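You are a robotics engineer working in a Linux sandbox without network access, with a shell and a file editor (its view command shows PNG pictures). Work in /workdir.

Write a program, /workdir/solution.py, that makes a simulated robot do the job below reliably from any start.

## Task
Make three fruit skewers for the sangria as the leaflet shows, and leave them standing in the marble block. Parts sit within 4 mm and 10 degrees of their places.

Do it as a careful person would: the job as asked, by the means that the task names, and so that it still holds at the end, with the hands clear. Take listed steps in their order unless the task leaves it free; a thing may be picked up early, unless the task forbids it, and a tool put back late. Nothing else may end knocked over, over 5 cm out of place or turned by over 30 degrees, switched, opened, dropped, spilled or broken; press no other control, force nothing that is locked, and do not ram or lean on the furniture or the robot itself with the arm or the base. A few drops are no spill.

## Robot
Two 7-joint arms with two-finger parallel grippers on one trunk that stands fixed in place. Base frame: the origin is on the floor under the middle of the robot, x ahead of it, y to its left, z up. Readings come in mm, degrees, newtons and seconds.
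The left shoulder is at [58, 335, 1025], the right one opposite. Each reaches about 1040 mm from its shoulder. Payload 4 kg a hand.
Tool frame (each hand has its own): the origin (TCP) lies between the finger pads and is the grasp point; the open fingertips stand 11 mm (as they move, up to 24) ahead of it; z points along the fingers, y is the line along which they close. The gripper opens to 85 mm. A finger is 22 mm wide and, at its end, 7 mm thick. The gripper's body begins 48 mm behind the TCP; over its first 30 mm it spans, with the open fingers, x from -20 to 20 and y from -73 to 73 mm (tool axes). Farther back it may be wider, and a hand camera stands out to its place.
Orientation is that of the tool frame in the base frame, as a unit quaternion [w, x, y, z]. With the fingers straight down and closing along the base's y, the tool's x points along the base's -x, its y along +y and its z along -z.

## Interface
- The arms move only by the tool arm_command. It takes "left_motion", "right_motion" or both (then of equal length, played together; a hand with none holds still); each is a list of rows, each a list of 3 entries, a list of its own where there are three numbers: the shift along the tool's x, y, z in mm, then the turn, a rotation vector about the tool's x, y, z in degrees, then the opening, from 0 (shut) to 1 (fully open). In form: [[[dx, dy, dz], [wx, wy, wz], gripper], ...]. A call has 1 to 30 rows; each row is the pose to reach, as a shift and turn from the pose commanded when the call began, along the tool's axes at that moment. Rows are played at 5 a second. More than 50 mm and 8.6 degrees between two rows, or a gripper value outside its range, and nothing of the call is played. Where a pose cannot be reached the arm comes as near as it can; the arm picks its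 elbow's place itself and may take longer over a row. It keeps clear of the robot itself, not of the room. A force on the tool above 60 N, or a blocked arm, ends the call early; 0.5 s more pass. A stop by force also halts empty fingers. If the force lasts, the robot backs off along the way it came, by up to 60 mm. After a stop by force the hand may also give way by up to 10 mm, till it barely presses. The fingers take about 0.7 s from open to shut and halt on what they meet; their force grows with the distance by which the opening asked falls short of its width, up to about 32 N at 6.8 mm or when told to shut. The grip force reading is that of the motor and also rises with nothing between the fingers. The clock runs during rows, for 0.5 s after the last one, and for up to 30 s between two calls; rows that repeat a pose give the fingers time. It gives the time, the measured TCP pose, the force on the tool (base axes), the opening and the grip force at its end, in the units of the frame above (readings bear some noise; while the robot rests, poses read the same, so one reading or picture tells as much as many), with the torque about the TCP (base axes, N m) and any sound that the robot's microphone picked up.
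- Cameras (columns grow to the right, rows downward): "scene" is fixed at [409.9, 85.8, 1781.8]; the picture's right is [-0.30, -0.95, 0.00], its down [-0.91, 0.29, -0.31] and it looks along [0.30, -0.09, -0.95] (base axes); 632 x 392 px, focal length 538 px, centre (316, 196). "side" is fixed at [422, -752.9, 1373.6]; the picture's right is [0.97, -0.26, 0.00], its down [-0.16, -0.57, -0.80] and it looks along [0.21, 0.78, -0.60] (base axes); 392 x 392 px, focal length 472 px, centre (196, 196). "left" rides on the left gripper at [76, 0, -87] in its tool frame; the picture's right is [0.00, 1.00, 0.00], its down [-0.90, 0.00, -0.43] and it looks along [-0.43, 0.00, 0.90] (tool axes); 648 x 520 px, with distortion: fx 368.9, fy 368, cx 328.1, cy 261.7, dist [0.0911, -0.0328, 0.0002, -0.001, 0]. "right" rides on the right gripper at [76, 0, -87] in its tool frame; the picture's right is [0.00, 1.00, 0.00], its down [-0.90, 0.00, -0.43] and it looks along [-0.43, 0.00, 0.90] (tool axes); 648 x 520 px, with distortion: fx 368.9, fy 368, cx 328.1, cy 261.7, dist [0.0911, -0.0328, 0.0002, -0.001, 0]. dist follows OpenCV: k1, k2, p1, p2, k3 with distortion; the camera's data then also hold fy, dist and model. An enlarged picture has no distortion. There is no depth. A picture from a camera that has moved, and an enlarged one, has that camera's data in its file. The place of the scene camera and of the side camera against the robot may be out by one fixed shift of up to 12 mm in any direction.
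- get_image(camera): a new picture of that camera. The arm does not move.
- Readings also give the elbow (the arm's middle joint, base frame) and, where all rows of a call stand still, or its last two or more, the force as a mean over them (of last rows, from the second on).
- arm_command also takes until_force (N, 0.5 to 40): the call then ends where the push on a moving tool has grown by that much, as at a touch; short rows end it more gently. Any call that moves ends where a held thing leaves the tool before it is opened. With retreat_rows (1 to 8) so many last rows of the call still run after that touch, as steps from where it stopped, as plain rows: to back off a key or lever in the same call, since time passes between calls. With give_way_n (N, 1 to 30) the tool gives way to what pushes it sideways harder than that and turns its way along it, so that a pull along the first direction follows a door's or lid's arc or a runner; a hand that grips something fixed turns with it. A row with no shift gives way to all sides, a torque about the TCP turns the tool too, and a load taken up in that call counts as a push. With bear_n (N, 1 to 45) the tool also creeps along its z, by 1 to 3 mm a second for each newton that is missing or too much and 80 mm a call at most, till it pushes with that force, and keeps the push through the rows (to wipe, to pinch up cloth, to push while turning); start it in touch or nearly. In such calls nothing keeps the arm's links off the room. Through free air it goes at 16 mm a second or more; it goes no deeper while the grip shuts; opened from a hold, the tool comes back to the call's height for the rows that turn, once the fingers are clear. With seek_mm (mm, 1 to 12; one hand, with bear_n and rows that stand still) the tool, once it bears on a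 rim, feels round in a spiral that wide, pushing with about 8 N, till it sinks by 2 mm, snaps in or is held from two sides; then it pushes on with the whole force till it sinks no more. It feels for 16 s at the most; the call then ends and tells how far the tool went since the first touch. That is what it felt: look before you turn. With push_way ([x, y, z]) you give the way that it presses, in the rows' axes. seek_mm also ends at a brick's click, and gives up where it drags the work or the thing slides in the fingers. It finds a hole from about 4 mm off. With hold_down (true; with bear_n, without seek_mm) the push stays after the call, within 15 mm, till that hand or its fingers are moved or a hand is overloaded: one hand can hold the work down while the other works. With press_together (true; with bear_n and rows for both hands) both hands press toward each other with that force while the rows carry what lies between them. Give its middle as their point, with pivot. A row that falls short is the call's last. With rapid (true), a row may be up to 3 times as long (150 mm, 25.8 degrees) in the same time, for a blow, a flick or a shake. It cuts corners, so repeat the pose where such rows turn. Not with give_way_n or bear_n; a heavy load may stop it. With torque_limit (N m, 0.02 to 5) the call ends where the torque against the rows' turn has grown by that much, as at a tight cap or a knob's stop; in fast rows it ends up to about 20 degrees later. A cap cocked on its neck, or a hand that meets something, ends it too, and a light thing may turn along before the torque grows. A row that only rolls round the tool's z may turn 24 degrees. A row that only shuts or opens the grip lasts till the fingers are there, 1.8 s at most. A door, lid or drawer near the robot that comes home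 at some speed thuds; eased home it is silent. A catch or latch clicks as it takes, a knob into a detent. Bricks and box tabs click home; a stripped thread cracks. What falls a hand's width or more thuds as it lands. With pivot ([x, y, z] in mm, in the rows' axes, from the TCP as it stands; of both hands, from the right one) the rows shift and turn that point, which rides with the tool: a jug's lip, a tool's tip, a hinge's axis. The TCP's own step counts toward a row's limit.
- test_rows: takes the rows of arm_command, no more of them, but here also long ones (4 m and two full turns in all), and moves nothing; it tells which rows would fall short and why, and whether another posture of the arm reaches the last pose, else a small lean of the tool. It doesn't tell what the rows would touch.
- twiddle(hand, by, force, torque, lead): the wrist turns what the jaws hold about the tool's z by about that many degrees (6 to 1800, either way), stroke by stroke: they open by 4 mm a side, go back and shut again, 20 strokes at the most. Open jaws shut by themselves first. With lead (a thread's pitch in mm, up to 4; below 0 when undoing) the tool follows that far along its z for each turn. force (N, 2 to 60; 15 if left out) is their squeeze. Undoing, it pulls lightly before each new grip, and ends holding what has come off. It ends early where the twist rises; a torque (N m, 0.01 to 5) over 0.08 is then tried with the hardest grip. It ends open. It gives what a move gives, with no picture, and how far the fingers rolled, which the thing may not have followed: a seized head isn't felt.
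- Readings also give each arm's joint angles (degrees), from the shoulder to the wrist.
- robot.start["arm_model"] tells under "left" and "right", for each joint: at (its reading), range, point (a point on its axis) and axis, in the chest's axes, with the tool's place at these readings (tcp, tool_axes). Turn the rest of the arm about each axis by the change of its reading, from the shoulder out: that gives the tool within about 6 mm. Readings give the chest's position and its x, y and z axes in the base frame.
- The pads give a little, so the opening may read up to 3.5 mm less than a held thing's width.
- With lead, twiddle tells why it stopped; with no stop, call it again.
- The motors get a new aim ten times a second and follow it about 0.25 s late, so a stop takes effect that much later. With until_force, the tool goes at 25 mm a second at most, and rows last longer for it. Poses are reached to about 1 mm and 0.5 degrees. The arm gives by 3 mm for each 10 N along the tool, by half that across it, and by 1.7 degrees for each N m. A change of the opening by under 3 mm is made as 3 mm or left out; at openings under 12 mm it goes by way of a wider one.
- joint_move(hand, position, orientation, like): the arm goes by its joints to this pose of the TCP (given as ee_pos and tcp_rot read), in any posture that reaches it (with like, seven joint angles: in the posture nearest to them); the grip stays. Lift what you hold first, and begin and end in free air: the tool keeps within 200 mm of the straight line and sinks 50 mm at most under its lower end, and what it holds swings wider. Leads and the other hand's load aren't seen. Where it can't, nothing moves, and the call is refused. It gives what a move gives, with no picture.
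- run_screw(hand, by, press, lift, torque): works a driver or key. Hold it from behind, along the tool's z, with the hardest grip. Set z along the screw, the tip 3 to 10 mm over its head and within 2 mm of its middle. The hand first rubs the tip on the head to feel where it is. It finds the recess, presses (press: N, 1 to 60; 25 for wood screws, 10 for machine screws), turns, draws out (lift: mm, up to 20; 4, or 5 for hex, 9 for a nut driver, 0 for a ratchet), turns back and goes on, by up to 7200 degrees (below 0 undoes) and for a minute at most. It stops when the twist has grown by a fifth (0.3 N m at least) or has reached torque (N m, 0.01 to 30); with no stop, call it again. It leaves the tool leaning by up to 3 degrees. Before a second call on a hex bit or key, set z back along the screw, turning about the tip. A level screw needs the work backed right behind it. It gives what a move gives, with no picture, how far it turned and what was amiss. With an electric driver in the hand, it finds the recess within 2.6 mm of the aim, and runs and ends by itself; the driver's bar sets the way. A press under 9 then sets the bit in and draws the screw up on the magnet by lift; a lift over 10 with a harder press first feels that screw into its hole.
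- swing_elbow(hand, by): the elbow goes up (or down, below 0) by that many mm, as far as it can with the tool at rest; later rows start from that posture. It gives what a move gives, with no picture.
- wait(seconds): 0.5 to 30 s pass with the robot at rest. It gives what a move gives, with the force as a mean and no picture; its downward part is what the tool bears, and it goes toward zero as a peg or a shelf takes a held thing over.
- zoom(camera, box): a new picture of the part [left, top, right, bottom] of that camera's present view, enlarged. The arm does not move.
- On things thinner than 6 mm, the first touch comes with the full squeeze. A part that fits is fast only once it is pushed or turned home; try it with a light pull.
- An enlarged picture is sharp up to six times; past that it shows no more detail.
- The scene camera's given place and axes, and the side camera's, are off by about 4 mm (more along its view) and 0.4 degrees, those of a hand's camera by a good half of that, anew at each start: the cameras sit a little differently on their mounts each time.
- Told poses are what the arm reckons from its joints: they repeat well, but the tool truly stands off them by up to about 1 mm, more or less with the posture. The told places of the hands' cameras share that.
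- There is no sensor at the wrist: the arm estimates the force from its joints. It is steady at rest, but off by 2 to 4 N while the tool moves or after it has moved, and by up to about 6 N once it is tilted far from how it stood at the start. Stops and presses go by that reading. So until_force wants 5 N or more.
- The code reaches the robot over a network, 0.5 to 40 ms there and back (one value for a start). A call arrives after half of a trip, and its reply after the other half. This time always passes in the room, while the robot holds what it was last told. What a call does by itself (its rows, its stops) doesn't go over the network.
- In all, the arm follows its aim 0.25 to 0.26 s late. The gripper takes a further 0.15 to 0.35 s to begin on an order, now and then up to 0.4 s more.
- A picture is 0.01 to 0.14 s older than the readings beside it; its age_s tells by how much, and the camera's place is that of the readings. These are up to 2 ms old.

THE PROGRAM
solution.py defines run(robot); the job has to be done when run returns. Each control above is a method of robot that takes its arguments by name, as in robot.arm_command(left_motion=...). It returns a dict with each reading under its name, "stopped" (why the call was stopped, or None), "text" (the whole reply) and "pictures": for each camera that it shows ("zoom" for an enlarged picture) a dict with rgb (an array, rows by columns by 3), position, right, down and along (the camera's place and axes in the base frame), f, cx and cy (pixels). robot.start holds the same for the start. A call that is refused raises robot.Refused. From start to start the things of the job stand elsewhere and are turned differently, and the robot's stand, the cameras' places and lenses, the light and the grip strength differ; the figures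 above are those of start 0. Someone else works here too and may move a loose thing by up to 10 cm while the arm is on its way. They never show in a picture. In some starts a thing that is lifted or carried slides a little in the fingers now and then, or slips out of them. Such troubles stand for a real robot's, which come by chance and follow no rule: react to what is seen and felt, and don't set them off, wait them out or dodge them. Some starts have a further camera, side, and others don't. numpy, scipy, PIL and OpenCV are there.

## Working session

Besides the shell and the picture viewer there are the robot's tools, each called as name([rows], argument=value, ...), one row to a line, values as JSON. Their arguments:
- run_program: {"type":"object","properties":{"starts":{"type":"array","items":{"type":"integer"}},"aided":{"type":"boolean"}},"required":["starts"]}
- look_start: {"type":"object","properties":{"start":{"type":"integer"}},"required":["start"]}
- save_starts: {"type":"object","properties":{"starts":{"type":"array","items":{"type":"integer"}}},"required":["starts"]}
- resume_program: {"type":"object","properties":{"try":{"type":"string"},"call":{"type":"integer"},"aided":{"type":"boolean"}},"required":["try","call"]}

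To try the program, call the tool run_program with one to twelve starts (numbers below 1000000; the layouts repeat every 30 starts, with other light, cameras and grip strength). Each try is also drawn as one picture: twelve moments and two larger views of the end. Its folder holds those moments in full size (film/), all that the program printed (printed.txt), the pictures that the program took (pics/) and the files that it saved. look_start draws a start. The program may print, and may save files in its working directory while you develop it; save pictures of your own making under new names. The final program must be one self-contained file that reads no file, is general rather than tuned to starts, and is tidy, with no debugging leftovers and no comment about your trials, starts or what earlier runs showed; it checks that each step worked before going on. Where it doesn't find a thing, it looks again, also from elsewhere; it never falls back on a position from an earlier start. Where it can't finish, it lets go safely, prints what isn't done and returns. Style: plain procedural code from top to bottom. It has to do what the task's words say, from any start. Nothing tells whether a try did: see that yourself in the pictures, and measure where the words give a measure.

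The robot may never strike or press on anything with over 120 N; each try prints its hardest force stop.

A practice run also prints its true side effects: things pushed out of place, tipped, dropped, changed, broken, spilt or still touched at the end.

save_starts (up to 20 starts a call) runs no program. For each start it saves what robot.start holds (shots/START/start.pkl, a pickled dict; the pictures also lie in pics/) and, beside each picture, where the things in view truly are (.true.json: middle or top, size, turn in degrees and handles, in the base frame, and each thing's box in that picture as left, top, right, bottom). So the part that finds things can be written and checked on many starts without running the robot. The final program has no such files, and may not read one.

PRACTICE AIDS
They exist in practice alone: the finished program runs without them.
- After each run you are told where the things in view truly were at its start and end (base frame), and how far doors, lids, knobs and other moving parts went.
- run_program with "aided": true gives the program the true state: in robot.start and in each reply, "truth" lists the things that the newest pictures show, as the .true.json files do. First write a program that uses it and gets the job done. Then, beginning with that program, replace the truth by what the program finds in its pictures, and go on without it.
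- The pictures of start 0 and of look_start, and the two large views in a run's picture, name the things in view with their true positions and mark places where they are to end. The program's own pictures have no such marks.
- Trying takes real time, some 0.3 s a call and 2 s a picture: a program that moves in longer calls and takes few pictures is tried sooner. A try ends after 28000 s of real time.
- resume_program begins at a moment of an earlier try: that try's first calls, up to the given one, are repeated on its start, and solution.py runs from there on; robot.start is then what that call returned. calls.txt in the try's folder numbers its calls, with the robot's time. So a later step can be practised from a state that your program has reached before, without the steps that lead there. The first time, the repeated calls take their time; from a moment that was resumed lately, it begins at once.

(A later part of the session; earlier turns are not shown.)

run_program(starts=[3,4,7,8,9,10,11,12,13,14], aided=true)

```text
start 3: the program ran to its end; ended at 132 s after 76 calls; force stops 0; side effects: skewer is still touched; picture: runs/013_start3/film.png
truly, at the start (base frame, mm): marble block middle [782.0, -14.0, 759.0], turned -88.0 degrees; bamboo skewer middle [572.0, -17.0, 748.0], turned 103.0 degrees; orange wheel middle [763.0, -233.0, 755.0], turned 39.0 degrees; melon ball middle [605.0, 326.0, 761.0], turned 157.0 degrees; lemon wheel middle [777.0, 330.0, 755.0], turned -14.0 degrees; cored strawberry middle [589.0, -323.0, 764.0], turned -111.0 degrees; bamboo skewer middle [635.0, -43.0, 748.0], turned -92.0 degrees; orange wheel middle [588.0, -227.0, 755.0], turned -12.0 degrees; melon ball middle [689.0, 329.0, 761.0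], turned -37.0 degrees; lemon wheel middle [693.0, 231.0, 755.0], turned -80.0 degrees; cored strawberry middle [610.0, 233.0, 764.0], turned 137.0 degrees; bamboo skewer middle [711.0, 48.0, 748.0], turned 91.0 degrees; orange wheel middle [674.0, -325.0, 755.0], turned -27.0 degrees; melon ball middle [779.0, 237.0, 761.0], turned 109.0 degrees; lemon wheel middle [678.0, -234.0, 755.0], turned 77.0 degrees; cored strawberry middle [759.0, -334.0, 764.0], turned -116.0 degrees
truly, at the end (base frame, mm): marble block middle [782.0, -14.0, 759.0], turned -88.0 degrees; bamboo skewer middle [782.0, -14.0, 840.0], turned 2.0 degrees; orange wheel middle [763.0, -233.0, 755.0], turned 39.0 degrees; melon ball middle [605.0, 326.0, 761.0], turned 157.0 degrees; lemon wheel middle [777.0, 330.0, 755.0], turned -14.0 degrees; cored strawberry middle [589.0, -323.0, 764.0], turned -111.0 degrees; bamboo skewer middle [780.0, 65.0, 840.0], turned 1.0 degrees; orange wheel middle [588.0, -227.0, 755.0], turned -12.0 degrees; melon ball middle [689.0, 329.0, 761.0], turned -37.0 degrees; lemon wheel middle [693.0, 231.0, 755.0], turned -80.0 degrees; cored strawberry middle [610.0, 233.0, 764.0], turned 137.0 degrees; bamboo skewer middle [711.0, 48.0, 748.0], turned 175.0 degrees; orange wheel middle [674.0, -325.0, 755.0], turned -27.0 degrees; melon ball middle [779.0, 237.0, 761.0], turned 109.0 degrees; lemon wheel middle [678.0, -234.0, 755.0], turned 77.0 degrees; cored strawberry middle [759.0, -334.0, 764.0], turned -116.0 degrees
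Traceback (most recent call last):
  File "solution.py", line 955, in run
    try: _run(spy)
         ~~~~^^^^^
  File "solution.py", line 903, in run
    if len(stack) == step and add_part(job, kind, index):
                              ~~~~~~~~^^^^^^^^^^^^^^^^^^
  File "solution.py", line 884, in add_part
    pick(job, kind)
    ~~~~^^^^^^^^^^^
  File "solution.py", line 936, in g
    out = f(*a, **k)
  File "solution.py", line 693, in pick
    job.things.remove(thing)
    ~~~~~~~~~~~~~~~~~^^^^^^^
ValueError: The truth value of an array with more than one element is ambiguous. Use a.any() or a.all()
calls 76 real 88

start 4: the program ran to its end; ended at 796 s after 456 calls; force stops 0; side effects: none; picture: runs/013_start4/film.png
truly, at the start (base frame, mm): marble block middle [753.0, 20.0, 759.0], turned -96.0 degrees; bamboo skewer middle [578.0, -62.0, 748.0], turned 84.0 degrees; orange wheel middle [760.0, -231.0, 755.0], turned 38.0 degrees; melon ball middle [615.0, 341.0, 761.0], turned 155.0 degrees; lemon wheel middle [787.0, 341.0, 755.0], turned -15.0 degrees; cored strawberry middle [585.0, -320.0, 764.0], turned -112.0 degrees; bamboo skewer middle [629.0, -1.0, 748.0], turned -88.0 degrees; orange wheel middle [584.0, -224.0, 755.0], turned -12.0 degrees; melon ball middle [698.0, 343.0, 761.0], turned -39.0 degrees; lemon wheel middle [700.0, 244.0, 755.0], turned -81.0 degrees; cored strawberry middle [617.0, 248.0, 764.0], turned 135.0 degrees; bamboo skewer middle [671.0, 7.0, 748.0], turned 91.0 degrees; orange wheel middle [670.0, -323.0, 755.0], turned -27.0 degrees; melon ball middle [787.0, 248.0, 761.0], turned 108.0 degrees; lemon wheel middle [675.0, -232.0, 755.0], turned 76.0 degrees; cored strawberry middle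 [755.0, -332.0, 764.0], turned -117.0 degrees
truly, at the end (base frame, mm): marble block middle [753.0, 20.0, 759.0], turned -96.0 degrees; bamboo skewer middle [744.0, -58.0, 840.0], turned -6.0 degrees; orange wheel middle [752.0, 19.0, 824.0], turned -18.0 degrees; melon ball middle [752.0, 19.0, 842.0], turned -162.0 degrees; lemon wheel middle [761.0, 98.0, 861.0], turned 19.0 degrees; cored strawberry middle [752.0, 19.0, 882.0], turned -168.0 degrees; bamboo skewer middle [752.0, 19.0, 840.0], turned -7.0 degrees; orange wheel middle [761.0, 98.0, 824.0], turned -68.0 degrees; melon ball middle [761.0, 98.0, 842.0], turned 5.0 degrees; lemon wheel middle [752.0, 19.0, 861.0], turned 10.0 degrees; cored strawberry middle [760.0, 98.0, 882.0], turned -174.0 degrees; bamboo skewer middle [761.0, 98.0, 840.0], turned -7.0 degrees; orange wheel middle [744.0, -59.0, 824.0], turned -84.0 degrees; melon ball middle [743.0, -57.0, 842.0], turned 152.0 degrees; lemon wheel middle [743.0, -57.0, 861.0], turned 12.0 degrees; cored strawberry middle [743.0, -58.0, 882.0], turned -172.0 degrees
Setback with the lemon for socket 2: the lemon slipped out of the fingers.
Skewer 1: done
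Skewer 2: done
Skewer 3: done
calls 456 real 526

start 7: the program ran to its end; ended at 781 s after 445 calls; force stops 0; side effects: none; picture: runs/013_start7/film.png
truly, at the start (base frame, mm): marble block middle [771.0, 3.0, 759.0], turned -89.0 degrees; bamboo skewer middle [575.0, 53.0, 748.0], turned 90.0 degrees; orange wheel middle [772.0, -233.0, 755.0], turned 34.0 degrees; melon ball middle [606.0, 317.0, 761.0], turned 155.0 degrees; lemon wheel middle [778.0, 315.0, 755.0], turned -16.0 degrees; cored strawberry middle [591.0, -309.0, 764.0], turned -116.0 degrees; bamboo skewer middle [637.0, 21.0, 748.0], turned -89.0 degrees; orange wheel middle [598.0, -213.0, 755.0], turned -17.0 degrees; melon ball middle [690.0, 318.0, 761.0], turned -39.0 degrees; lemon wheel middle [691.0, 219.0, 755.0], turned -82.0 degrees; cored strawberry middle [608.0, 224.0, 764.0], turned 135.0 degrees; bamboo skewer middle [686.0, 1.0, 748.0], turned 88.0 degrees; orange wheel middle [676.0, -317.0, 755.0], turned -32.0 degrees; melon ball middle [777.0, 222.0, 761.0], turned 107.0 degrees; lemon wheel middle [687.0, -227.0, 755.0], turned 72.0 degrees; cored strawberry middle [759.0, -334.0, 764.0], turned -121.0 degrees
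truly, at the end (base frame, mm): marble block middle [771.0, 3.0, 759.0], turned -89.0 degrees; bamboo skewer middle [772.0, 3.0, 840.0], turned 1.0 degrees; orange wheel middle [771.0, 2.0, 824.0], turned -16.0 degrees; melon ball middle [771.0, 2.0, 842.0], turned -155.0 degrees; lemon wheel middle [770.0, 81.0, 861.0], turned 35.0 degrees; cored strawberry middle [772.0, 2.0, 882.0], turned -164.0 degrees; bamboo skewer middle [773.0, -75.0, 840.0], turned 1.0 degrees; orange wheel middle [770.0, 80.0, 824.0], turned -64.0 degrees; melon ball middle [770.0, 80.0, 842.0], turned 13.0 degrees; lemon wheel middle [772.0, 3.0, 861.0], turned -30.0 degrees; cored strawberry middle [770.0, 81.0, 882.0], turned -174.0 degrees; bamboo skewer middle [770.0, 81.0, 840.0], turned 1.0 degrees; orange wheel middle [774.0, -75.0, 824.0], turned -81.0 degrees; melon ball middle [772.0, -75.0, 842.0], turned 160.0 degrees; lemon wheel middle [773.0, -75.0, 861.0], turned 21.0 degrees; cored strawberry middle [774.0, -75.0, 882.0], turned -170.0 degrees
Setback with the skewer for socket 3: no loose skewer is seen.
Skewer 1: done
Skewer 2: done
Skewer 3: done
calls 445 real 514

start 8: the program ran to its end; ended at 793 s after 449 calls; force stops 0; side effects: none; picture: runs/013_start8/film.png
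truly, at the start (base frame, mm): marble block middle [774.0, 5.0, 759.0], turned -92.0 degrees; bamboo skewer middle [574.0, -33.0, 748.0], turned 105.0 degrees; orange wheel middle [756.0, -222.0, 755.0], turned 43.0 degrees; melon ball middle [606.0, 317.0, 761.0], turned 150.0 degrees; lemon wheel middle [777.0, 301.0, 755.0], turned -20.0 degrees; cored strawberry middle [589.0, -325.0, 764.0], turned -107.0 degrees; bamboo skewer middle [641.0, 19.0, 748.0], turned -90.0 degrees; orange wheel middle [580.0, -229.0, 755.0], turned -8.0 degrees; melon ball middle [689.0, 311.0, 761.0], turned -44.0 degrees; lemon wheel middle [683.0, 213.0, 755.0], turned -86.0 degrees; cored strawberry middle [600.0, 224.0, 764.0], turned 130.0 degrees; bamboo skewer middle [704.0, -14.0, 748.0], turned 93.0 degrees; orange wheel middle [674.0, -320.0, 755.0], turned -23.0 degrees; melon ball middle [769.0, 209.0, 761.0], turned 103.0 degrees; lemon wheel middle [671.0, -230.0, 755.0], turned 81.0 degrees; cored strawberry middle [759.0, -323.0, 764.0], turned -112.0 degrees
truly, at the end (base frame, mm): marble block middle [774.0, 5.0, 759.0], turned -92.0 degrees; bamboo skewer middle [772.0, -72.0, 840.0], turned -2.0 degrees; orange wheel middle [777.0, 83.0, 824.0], turned -10.0 degrees; melon ball middle [776.0, 83.0, 842.0], turned -162.0 degrees; lemon wheel middle [777.0, 83.0, 861.0], turned 27.0 degrees; cored strawberry middle [771.0, -72.0, 882.0], turned -160.0 degrees; bamboo skewer middle [774.0, 5.0, 840.0], turned -2.0 degrees; orange wheel middle [774.0, 4.0, 824.0], turned -58.0 degrees; melon ball middle [773.0, 5.0, 842.0], turned 14.0 degrees; lemon wheel middle [774.0, 5.0, 861.0], turned -38.0 degrees; cored strawberry middle [776.0, 84.0, 882.0],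 turned 178.0 degrees; bamboo skewer middle [777.0, 83.0, 840.0], turned -1.0 degrees; orange wheel middle [772.0, -72.0, 824.0], turned -75.0 degrees; melon ball middle [771.0, -71.0, 842.0], turned 151.0 degrees; lemon wheel middle [772.0, -72.0, 861.0], turned 27.0 degrees; cored strawberry middle [773.0, 5.0, 882.0], turned -164.0 degrees
Setback with the skewer for socket 3: no loose skewer is seen.
Skewer 1: done
Skewer 2: done
Skewer 3: done
calls 449 real 509

start 9: the program ran to its end; ended at 761 s after 428 calls; force stops 0; side effects: none; picture: runs/013_start9/film.png
truly, at the start (base frame, mm): marble block middle [754.0, -28.0, 759.0], turned -89.0 degrees; bamboo skewer middle [566.0, -42.0, 748.0], turned 94.0 degrees; orange wheel middle [782.0, -219.0, 755.0], turned 41.0 degrees; melon ball middle [607.0, 335.0, 761.0], turned 154.0 degrees; lemon wheel middle [778.0, 330.0, 755.0], turned -17.0 degrees; cored strawberry middle [611.0, -316.0, 764.0], turned -109.0 degrees; bamboo skewer middle [642.0, 73.0, 748.0], turned -92.0 degrees; orange wheel middle [606.0, -220.0, 755.0], turned -10.0 degrees; melon ball middle [690.0, 334.0, 761.0], turned -40.0 degrees; lemon wheel middle [689.0, 236.0, 755.0], turned -83.0 degrees; cored strawberry middle [606.0, 242.0, 764.0], turned 133.0 degrees; bamboo skewer middle [686.0, 6.0, 748.0], turned 92.0 degrees; orange wheel middle [696.0, -315.0, 755.0], turned -25.0 degrees; melon ball middle [775.0, 237.0, 761.0], turned 106.0 degrees; lemon wheel middle [697.0, -224.0, 755.0], turned 79.0 degrees; cored strawberry middle [781.0, -321.0, 764.0], turned -114.0 degrees
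truly, at the end (base frame, mm): marble block middle [754.0, -28.0, 759.0], turned -89.0 degrees; bamboo skewer middle [754.0, -29.0, 840.0], turned 2.0 degrees; orange wheel middle [752.0, 51.0, 824.0], turned -10.0 degrees; melon ball middle [752.0, 50.0, 842.0], turned -156.0 degrees; lemon wheel middle [753.0, 50.0, 861.0], turned 34.0 degrees; cored strawberry middle [754.0, -29.0, 882.0], turned -159.0 degrees; bamboo skewer middle [752.0, 50.0, 840.0], turned 0.0 degrees; orange wheel middle [754.0, -29.0, 824.0], turned -57.0 degrees; melon ball middle [753.0, -28.0, 842.0], turned 11.0 degrees; lemon wheel middle [754.0, -29.0, 861.0], turned -32.0 degrees; cored strawberry middle [752.0, 49.0, 882.0], turned -175.0 degrees; bamboo skewer middle [756.0, -106.0, 840.0], turned 1.0 degrees; orange wheel middle [756.0, -107.0, 824.0], turned -74.0 degrees; melon ball middle [755.0, -106.0, 842.0], turned 157.0 degrees; lemon wheel middle [756.0, -107.0, 861.0], turned 29.0 degrees; cored strawberry middle [756.0, -107.0, 882.0], turned -162.0 degrees
Skewer 1: done
Skewer 2: done
Skewer 3: done
calls 428 real 500

start 10: the program ran to its end; ended at 777 s after 445 calls; force stops 0; side effects: none; picture: runs/013_start10/film.png
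truly, at the start (base frame, mm): marble block middle [756.0, -1.0, 759.0], turned -86.0 degrees; bamboo skewer middle [577.0, 21.0, 748.0], turned 84.0 degrees; orange wheel middle [776.0, -261.0, 755.0], turned 33.0 degrees; melon ball middle [605.0, 316.0, 761.0], turned 156.0 degrees; lemon wheel middle [777.0, 317.0, 755.0], turned -15.0 degrees; cored strawberry middle [594.0, -334.0, 764.0], turned -117.0 degrees; bamboo skewer middle [639.0, -24.0, 748.0], turned -90.0 degrees; orange wheel middle [601.0, -239.0, 755.0], turned -17.0 degrees; melon ball middle [688.0, 318.0, 761.0], turned -38.0 degrees; lemon wheel middle [691.0, 220.0, 755.0], turned -81.0 degrees; cored strawberry middle [608.0, 223.0, 764.0], turned 135.0 degrees; bamboo skewer middle [679.0, -30.0, 748.0], turned 86.0 degrees; orange wheel middle [679.0, -344.0, 755.0], turned -32.0 degrees; melon ball middle [777.0, 224.0, 761.0], turned 108.0 degrees; lemon wheel middle [691.0, -254.0, 755.0], turned 71.0 degrees; cored strawberry middle [762.0, -361.0, 764.0], turned -122.0 degrees
truly, at the end (base frame, mm): marble block middle [756.0, -1.0, 759.0], turned -86.0 degrees; bamboo skewer middle [761.0, -79.0, 840.0], turned 4.0 degrees; orange wheel middle [755.0, -1.0, 824.0], turned -13.0 degrees; melon ball middle [756.0, -1.0, 842.0], turned -151.0 degrees; lemon wheel middle [751.0, 77.0, 861.0], turned 39.0 degrees; cored strawberry middle [756.0, -1.0, 882.0], turned -161.0 degrees; bamboo skewer middle [756.0, -1.0, 840.0], turned 4.0 degrees; orange wheel middle [750.0, 77.0, 824.0], turned -62.0 degrees; melon ball middle [750.0, 77.0, 842.0], turned 17.0 degrees; lemon wheel middle [756.0, 0.0, 861.0], turned -23.0 degrees; cored strawberry middle [750.0, 76.0, 882.0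], turned -165.0 degrees; bamboo skewer middle [751.0, 77.0, 840.0], turned 4.0 degrees; orange wheel middle [762.0, -80.0, 824.0], turned -78.0 degrees; melon ball middle [760.0, -79.0, 842.0], turned 164.0 degrees; lemon wheel middle [760.0, -80.0, 861.0], turned 23.0 degrees; cored strawberry middle [761.0, -80.0, 882.0], turned -166.0 degrees
Setback with the skewer for socket 2: it found no way there; nothing moved.
Skewer 1: done
Skewer 2: done
Skewer 3: done
calls 445 real 523

start 11: the program ran to its end; ended at 779 s after 432 calls; force stops 0; side effects: none; picture: runs/013_start11/film.png
truly, at the start (base frame, mm): marble block middle [777.0, -6.0, 759.0], turned -88.0 degrees; bamboo skewer middle [581.0, 45.0, 748.0], turned 102.0 degrees; orange wheel middle [778.0, -235.0, 755.0], turned 33.0 degrees; melon ball middle [611.0, 341.0, 761.0], turned 157.0 degrees; lemon wheel middle [782.0, 346.0, 755.0], turned -14.0 degrees; cored strawberry middle [596.0, -309.0, 764.0], turned -117.0 degrees; bamboo skewer middle [641.0, -3.0, 748.0], turned -89.0 degrees; orange wheel middle [604.0, -213.0, 755.0], turned -17.0 degrees; melon ball middle [694.0, 345.0, 761.0], turned -37.0 degrees; lemon wheel middle [699.0, 247.0, 755.0], turned -80.0 degrees; cored strawberry middle [615.0, 248.0, 764.0], turned 137.0 degrees; bamboo skewer middle [696.0, 49.0, 748.0], turned 78.0 degrees; orange wheel middle [681.0, -318.0, 755.0], turned -32.0 degrees; melon ball middle [785.0, 253.0, 761.0], turned 109.0 degrees; lemon wheel middle [693.0, -228.0, 755.0], turned 71.0 degrees; cored strawberry middle [764.0, -335.0, 764.0], turned -122.0 degrees
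truly, at the end (base frame, mm): marble block middle [777.0, -6.0, 759.0], turned -88.0 degrees; bamboo skewer middle [777.0, -6.0, 840.0], turned 1.0 degrees; orange wheel middle [777.0, -7.0, 824.0], turned -16.0 degrees; melon ball middle [776.0, -6.0, 842.0], turned -153.0 degrees; lemon wheel middle [775.0, 72.0, 861.0], turned 38.0 degrees; cored strawberry middle [777.0, -7.0, 882.0], turned -165.0 degrees; bamboo skewer middle [775.0, 72.0, 840.0], turned 2.0 degrees; orange wheel middle [774.0, 72.0, 824.0], turned -61.0 degrees; melon ball middle [773.0, 72.0, 842.0], turned 16.0 degrees; lemon wheel middle [777.0, -6.0, 861.0], turned -28.0 degrees; cored strawberry middle [774.0, 72.0, 882.0], turned -171.0 degrees; bamboo skewer middle [779.0, -84.0, 840.0], turned 1.0 degrees; orange wheel middle [780.0, -84.0, 824.0], turned -81.0 degrees; melon ball middle [779.0, -84.0, 842.0], turned 163.0 degrees; lemon wheel middle [780.0, -84.0, 861.0], turned 20.0 degrees; cored strawberry middle [778.0, -84.0, 882.0], turned -170.0 degrees
Skewer 1: done
Skewer 2: done
Skewer 3: done
calls 432 real 492

start 12: the program ran to its end; ended at 738 s after 431 calls; force stops 0; side effects: none; picture: runs/013_start12/film.png
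truly, at the start (base frame, mm): marble block middle [761.0, 20.0, 759.0], turned -89.0 degrees; bamboo skewer middle [580.0, -1.0, 748.0], turned 97.0 degrees; orange wheel middle [757.0, -213.0, 755.0], turned 43.0 degrees; melon ball middle [611.0, 336.0, 761.0], turned 156.0 degrees; lemon wheel middle [783.0, 336.0, 755.0], turned -15.0 degrees; cored strawberry middle [591.0, -317.0, 764.0], turned -107.0 degrees; bamboo skewer middle [629.0, -28.0, 748.0], turned -92.0 degrees; orange wheel middle [582.0, -222.0, 755.0], turned -7.0 degrees; melon ball middle [694.0, 338.0, 761.0], turned -38.0 degrees; lemon wheel middle [697.0, 239.0, 755.0], turned -81.0 degrees; cored strawberry middle [613.0, 243.0, 764.0], turned 135.0 degrees; bamboo skewer middle [676.0, 10.0, 748.0], turned 91.0 degrees; orange wheel middle [676.0, -312.0, 755.0], turned -22.0 degrees; melon ball middle [783.0, 243.0, 761.0], turned 108.0 degrees; lemon wheel middle [672.0, -221.0, 755.0], turned 81.0 degrees; cored strawberry middle [761.0, -314.0, 764.0], turned -112.0 degrees
truly, at the end (base frame, mm): marble block middle [761.0, 20.0, 759.0], turned -89.0 degrees; bamboo skewer middle [763.0, -57.0, 840.0], turned 1.0 degrees; orange wheel middle [761.0, 99.0, 824.0], turned -6.0 degrees; melon ball middle [760.0, 21.0, 842.0], turned -155.0 degrees; lemon wheel middle [761.0, 99.0, 861.0], turned 36.0 degrees; cored strawberry middle [763.0, -56.0, 882.0], turned -157.0 degrees; bamboo skewer middle [761.0, 21.0, 840.0], turned 0.0 degrees; orange wheel middle [761.0, 22.0, 824.0], turned -55.0 degrees; melon ball middle [760.0, 99.0, 842.0], turned 14.0 degrees; lemon wheel middle [761.0, 21.0, 861.0], turned -30.0 degrees; cored strawberry middle [760.0, 99.0, 882.0],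 turned -174.0 degrees; bamboo skewer middle [761.0, 99.0, 840.0], turned 1.0 degrees; orange wheel middle [763.0, -57.0, 824.0], turned -71.0 degrees; melon ball middle [762.0, -57.0, 842.0], turned 160.0 degrees; lemon wheel middle [763.0, -57.0, 861.0], turned 32.0 degrees; cored strawberry middle [762.0, 22.0, 882.0], turned -161.0 degrees
Skewer 1: done
Skewer 2: done
Skewer 3: done
calls 431 real 493

start 13: the program ran to its end; ended at 743 s after 429 calls; force stops 0; side effects: none; picture: runs/013_start13/film.png
truly, at the start (base frame, mm): marble block middle [772.0, 27.0, 759.0], turned -85.0 degrees; bamboo skewer middle [573.0, -23.0, 748.0], turned 98.0 degrees; orange wheel middle [771.0, -227.0, 755.0], turned 37.0 degrees; melon ball middle [607.0, 347.0, 761.0], turned 154.0 degrees; lemon wheel middle [779.0, 342.0, 755.0], turned -17.0 degrees; cored strawberry middle [594.0, -313.0, 764.0], turned -113.0 degrees; bamboo skewer middle [632.0, -45.0, 748.0], turned -100.0 degrees; orange wheel middle [595.0, -217.0, 755.0], turned -13.0 degrees; melon ball middle [691.0, 346.0, 761.0], turned -40.0 degrees; lemon wheel middle [690.0, 248.0, 755.0], turned -83.0 degrees; cored strawberry middle [607.0, 254.0, 764.0], turned 134.0 degrees; bamboo skewer middle [687.0, -51.0, 748.0], turned 91.0 degrees; orange wheel middle [679.0, -317.0, 755.0], turned -28.0 degrees; melon ball middle [776.0, 249.0, 761.0], turned 106.0 degrees; lemon wheel middle [686.0, -227.0, 755.0], turned 75.0 degrees; cored strawberry middle [764.0, -328.0, 764.0], turned -118.0 degrees
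truly, at the end (base frame, mm): marble block middle [772.0, 27.0, 759.0], turned -85.0 degrees; bamboo skewer middle [779.0, -51.0, 840.0], turned 4.0 degrees; orange wheel middle [773.0, 28.0, 824.0], turned -9.0 degrees; melon ball middle [766.0, 104.0, 842.0], turned -153.0 degrees; lemon wheel middle [766.0, 105.0, 861.0], turned 37.0 degrees; cored strawberry middle [773.0, 26.0, 882.0], turned -158.0 degrees; bamboo skewer middle [773.0, 27.0, 840.0], turned 5.0 degrees; orange wheel middle [766.0, 105.0, 824.0], turned -52.0 degrees; melon ball middle [773.0, 27.0, 842.0], turned 15.0 degrees; lemon wheel middle [773.0, 27.0, 861.0], turned -19.0 degrees; cored strawberry middle [767.0, 106.0, 882.0], turned -171.0 degrees; bamboo skewer middle [766.0, 105.0, 840.0], turned 5.0 degrees; orange wheel middle [779.0, -51.0, 824.0], turned -75.0 degrees; melon ball middle [778.0, -51.0, 842.0], turned 161.0 degrees; lemon wheel middle [779.0, -51.0, 861.0], turned 29.0 degrees; cored strawberry middle [779.0, -51.0, 882.0], turned -161.0 degrees
Skewer 1: done
Skewer 2: done
Skewer 3: done
calls 429 real 486

start 14: the program ran to its end; ended at 448 s after 239 calls; force stops 0; side effects: none; picture: runs/013_start14/film.png
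truly, at the start (base frame, mm): marble block middle [754.0, -13.0, 759.0], turned -86.0 degrees; bamboo skewer middle [574.0, 55.0, 748.0], turned 74.0 degrees; orange wheel middle [755.0, -248.0, 755.0], turned 41.0 degrees; melon ball middle [609.0, 355.0, 761.0], turned 155.0 degrees; lemon wheel middle [780.0, 355.0, 755.0], turned -15.0 degrees; cored strawberry middle [583.0, -344.0, 764.0], turned -110.0 degrees; bamboo skewer middle [645.0, 7.0, 748.0], turned -89.0 degrees; orange wheel middle [579.0, -248.0, 755.0], turned -10.0 degrees; melon ball middle [692.0, 357.0, 761.0], turned -39.0 degrees; lemon wheel middle [694.0, 259.0, 755.0], turned -81.0 degrees; cored strawberry middle [611.0, 262.0, 764.0], turned 135.0 degrees; bamboo skewer middle [682.0, 8.0, 748.0], turned 87.0 degrees; orange wheel middle [669.0, -343.0, 755.0], turned -25.0 degrees; melon ball middle [780.0, 262.0, 761.0], turned 108.0 degrees; lemon wheel middle [670.0, -252.0, 755.0], turned 78.0 degrees; cored strawberry middle [754.0, -350.0, 764.0], turned -114.0 degrees
truly, at the end (base frame, mm): marble block middle [754.0, -13.0, 759.0], turned -86.0 degrees; bamboo skewer middle [759.0, -91.0, 840.0], turned 4.0 degrees; orange wheel middle [749.0, 65.0, 824.0], turned -11.0 degrees; melon ball middle [609.0, 355.0, 761.0], turned 155.0 degrees; lemon wheel middle [780.0, 355.0, 755.0], turned -15.0 degrees; cored strawberry middle [584.0, -344.0, 764.0], turned -110.0 degrees; bamboo skewer middle [749.0, 66.0, 840.0], turned 4.0 degrees; orange wheel middle [640.0, -97.0, 746.0], turned 97.0 degrees; melon ball middle [692.0, 357.0, 761.0], turned -39.0 degrees; lemon wheel middle [694.0, 259.0, 755.0], turned -81.0 degrees; cored strawberry middle [611.0, 262.0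, 764.0], turned 135.0 degrees; bamboo skewer middle [754.0, -13.0, 840.0], turned 4.0 degrees; orange wheel middle [754.0, -12.0, 824.0], turned -75.0 degrees; melon ball middle [780.0, 262.0, 761.0], turned 108.0 degrees; lemon wheel middle [670.0, -252.0, 755.0], turned 78.0 degrees; cored strawberry middle [754.0, -350.0, 764.0], turned -115.0 degrees
Setback with the orange for socket 1: the orange slipped out of the fingers.
Setback with the orange for socket 3: no loose orange is seen.
Setback with the orange for socket 3: the orange slipped out of the fingers.
Setback with the orange for socket 3: the orange slipped out of the fingers.
Traceback (most recent call last):
  File "solution.py", line 955, in run
    try: _run(spy)
         ~~~~^^^^^
  File "solution.py", line 903, in run
    if len(stack) == step and add_part(job, kind, index):
                              ~~~~~~~~^^^^^^^^^^^^^^^^^^
  File "solution.py", line 879, in add_part
    recover(job)
    ~~~~~~~^^^^^
  File "solution.py", line 949, in recover
    if job.setbacks >= MAXSET: raise KeyError('enough setbacks')
                               ^^^^^^^^^^^^^^^^^^^^^^^^^^^^^^^^^
KeyError: 'enough setbacks'
calls 239 real 277
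```

```bash
cd /workdir/w; timeout 500 python3 s.py 13 | cut -c1-330
```

```text
13.10 calls 445 minq {'calibrate': 0.75, 'fit_block': 0.78, 'fit_handle': 0.72, 'aim_at_socket': 0.45, 'fit_pin': 0.21, 'fit_bore': 0.6} {'pick': 15, 'scan': 38, 'aim_at_socket': 6, 'aim_at_pin': 12, 'fit_bore': 24, 'joint_move': 15}
    REFUSED it found no way there; nothing moved notinplace@42
13.10 25 50s (+8) stand_skewer/move skewer moved in hand [-0.6 -0.6 -2.9] tilt 0 op 16.0 
13.10 352 617s (+13) thread_fruit/lower/move lemon moved in hand [-0.6  0.2 -3.1] tilt 2 op 40.4 
13.11 calls 432 minq {'calibrate': 0.77, 'fit_block': 0.69, 'fit_handle': 0.74, 'aim_at_socket': 0.45, 'fit_pin': 0.38, 'fit_bore': 0.65} {'pick': 15, 'scan': 35, 'aim_at_socket': 6, 'aim_at_pin': 12, 'fit_bore': 24, 'joint_move': 16}
    
13.11 253 464s (+12) thread_fruit/aim_at_pin/move melon moved in hand [-2.5 -0.   2.3] tilt 1 op 27.9 
13.12 calls 431 minq {'calibrate': 0.8, 'fit_block': 0.73, 'fit_handle': 0.77, 'aim_at_socket': 0.45, 'fit_pin': 0.05, 'fit_bore': 0.65} {'pick': 15, 'scan': 38, 'aim_at_socket': 6, 'aim_at_pin': 12, 'fit_bore': 24, 'joint_move': 15}
    
13.13 calls 429 minq {'calibrate': 0.74, 'fit_block': 0.66, 'fit_handle': 0.7, 'aim_at_socket': 0.46, 'fit_pin': 0.26, 'fit_bore': 0.67} {'pick': 15, 'scan': 35, 'aim_at_socket': 6, 'aim_at_pin': 12, 'fit_bore': 25, 'joint_move': 16}
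    
13.14 calls 239 minq {'calibrate': 0.79, 'fit_block': 0.12, 'fit_handle': 0.78, 'aim_at_socket': 0.45, 'fit_pin': 0.4, 'fit_bore': 0.81} {'pick': 8, 'scan': 34, 'aim_at_socket': 6, 'aim_at_pin': 2, 'fit_bore': 4, 'joint_move': 7}
    102:stopped in row 3 (right hand): the held thing left the tool; the comma notinplace@105 notinplace@187 fit_block-None@193 fit_block-None@199 211:stopped in row 7 (left hand): the held thing left the tool; the comman thud@211 notinplace@214 239:stopped in row 5 (left hand): the held thing left the tool; the comman
13.14 102 196s (+5) thread_fruit/move orange moved in hand [  -1.5   -0.8 -105.5] tilt 0 op 15.2 stopped in row 3 (right hand): the held 
13.14 104 198s (+7) in_place/travel/move orange moved in hand [-46.7  -3.8   5.6] tilt 0 op 0.0 
13.14 106 201s (+10) survey/park/travel/move orange moved in hand [ 162.    33.4 -160.4] tilt 0 op 0.0 
13.14 211 392s (+6) thread_fruit/move orange moved in hand [ 109.7   83.  -118. ] tilt 0 op 28.5 stopped in row 7 (left hand): the held t
13.14 213 395s (+9) in_place/travel/move orange moved in hand [-45.5  -1.8  65.1] tilt 0 op 0.0 
13.14 215 399s (+13) survey/park/travel/move orange moved in hand [  87.9 -282.4  -88.9] tilt 0 op 0.0 
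13.14 239 448s (+6) thread_fruit/move orange moved in hand [  -0.3   -0.4 -135.2] tilt 0 op 39.2 stopped in row 5 (left hand): the held t
13.3 calls 76 minq {'calibrate': 0.76, 'fit_block': 0.78, 'fit_handle': 0.68, 'aim_at_socket': 0.48} {'pick': 2, 'scan': 10, 'aim_at_socket': 4, 'aim_at_pin': 0, 'fit_bore': 0, 'joint_move': 3}
    
13.4 calls 456 minq {'calibrate': 0.76, 'fit_block': 0.11, 'fit_handle': 0.72, 'aim_at_socket': 0.45, 'fit_pin': 0.2, 'fit_bore': 0.62} {'pick': 16, 'scan': 40, 'aim_at_socket': 6, 'aim_at_pin': 12, 'fit_bore': 24, 'joint_move': 16}
    300:stopped in row 9 (left hand): the held thing left the tool; the comman notinplace@303 fit_block-None@310 fit_block-None@316
13.4 300 526s (+5) thread_fruit/travel/move lemon moved in hand [ -0.6  41.7 -50.3] tilt 0 op 0.0 stopped in row 9 (left hand): the held t
13.4 301 527s (+6) recover/recover/move lemon moved in hand [  0.3  -0.4 -45. ] tilt 0 op 0.0 
13.4 302 528s (+7) in_place/travel/move lemon moved in hand [-46.7  17.3 -38.6] tilt 0 op 0.0 
13.4 304 531s (+10) survey/park/travel/move lemon moved in hand [ 118.4 -348.  -141.2] tilt 0 op 0.0 
13.7 calls 445 minq {'calibrate': 0.73, 'fit_block': 0.68, 'fit_handle': 0.72, 'aim_at_socket': 0.47, 'fit_pin': 0.17, 'fit_bore': 0.66} {'pick': 15, 'scan': 40, 'aim_at_socket': 6, 'aim_at_pin': 12, 'fit_bore': 24, 'joint_move': 15}
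    notinplace@73
13.8 calls 449 minq {'calibrate': 0.77, 'fit_block': 0.66, 'fit_handle': 0.74, 'aim_at_socket': 0.39, 'fit_pin': 0.2, 'fit_bore': 0.68} {'pick': 15, 'scan': 40, 'aim_at_socket': 6, 'aim_at_pin': 12, 'fit_bore': 24, 'joint_move': 16}
    notinplace@76
13.9 calls 428 minq {'calibrate': 0.74, 'fit_block': 0.79, 'fit_handle': 0.63, 'aim_at_socket': 0.46, 'fit_pin': 0.34, 'fit_bore': 0.68} {'pick': 15, 'scan': 34, 'aim_at_socket': 6, 'aim_at_pin': 12, 'fit_bore': 24, 'joint_move': 16}
    
13.9 33 61s (+15) stand_skewer/lower/move skewer moved in hand [-0.3  2.2 -2.3] tilt 1 op 16.0 
```

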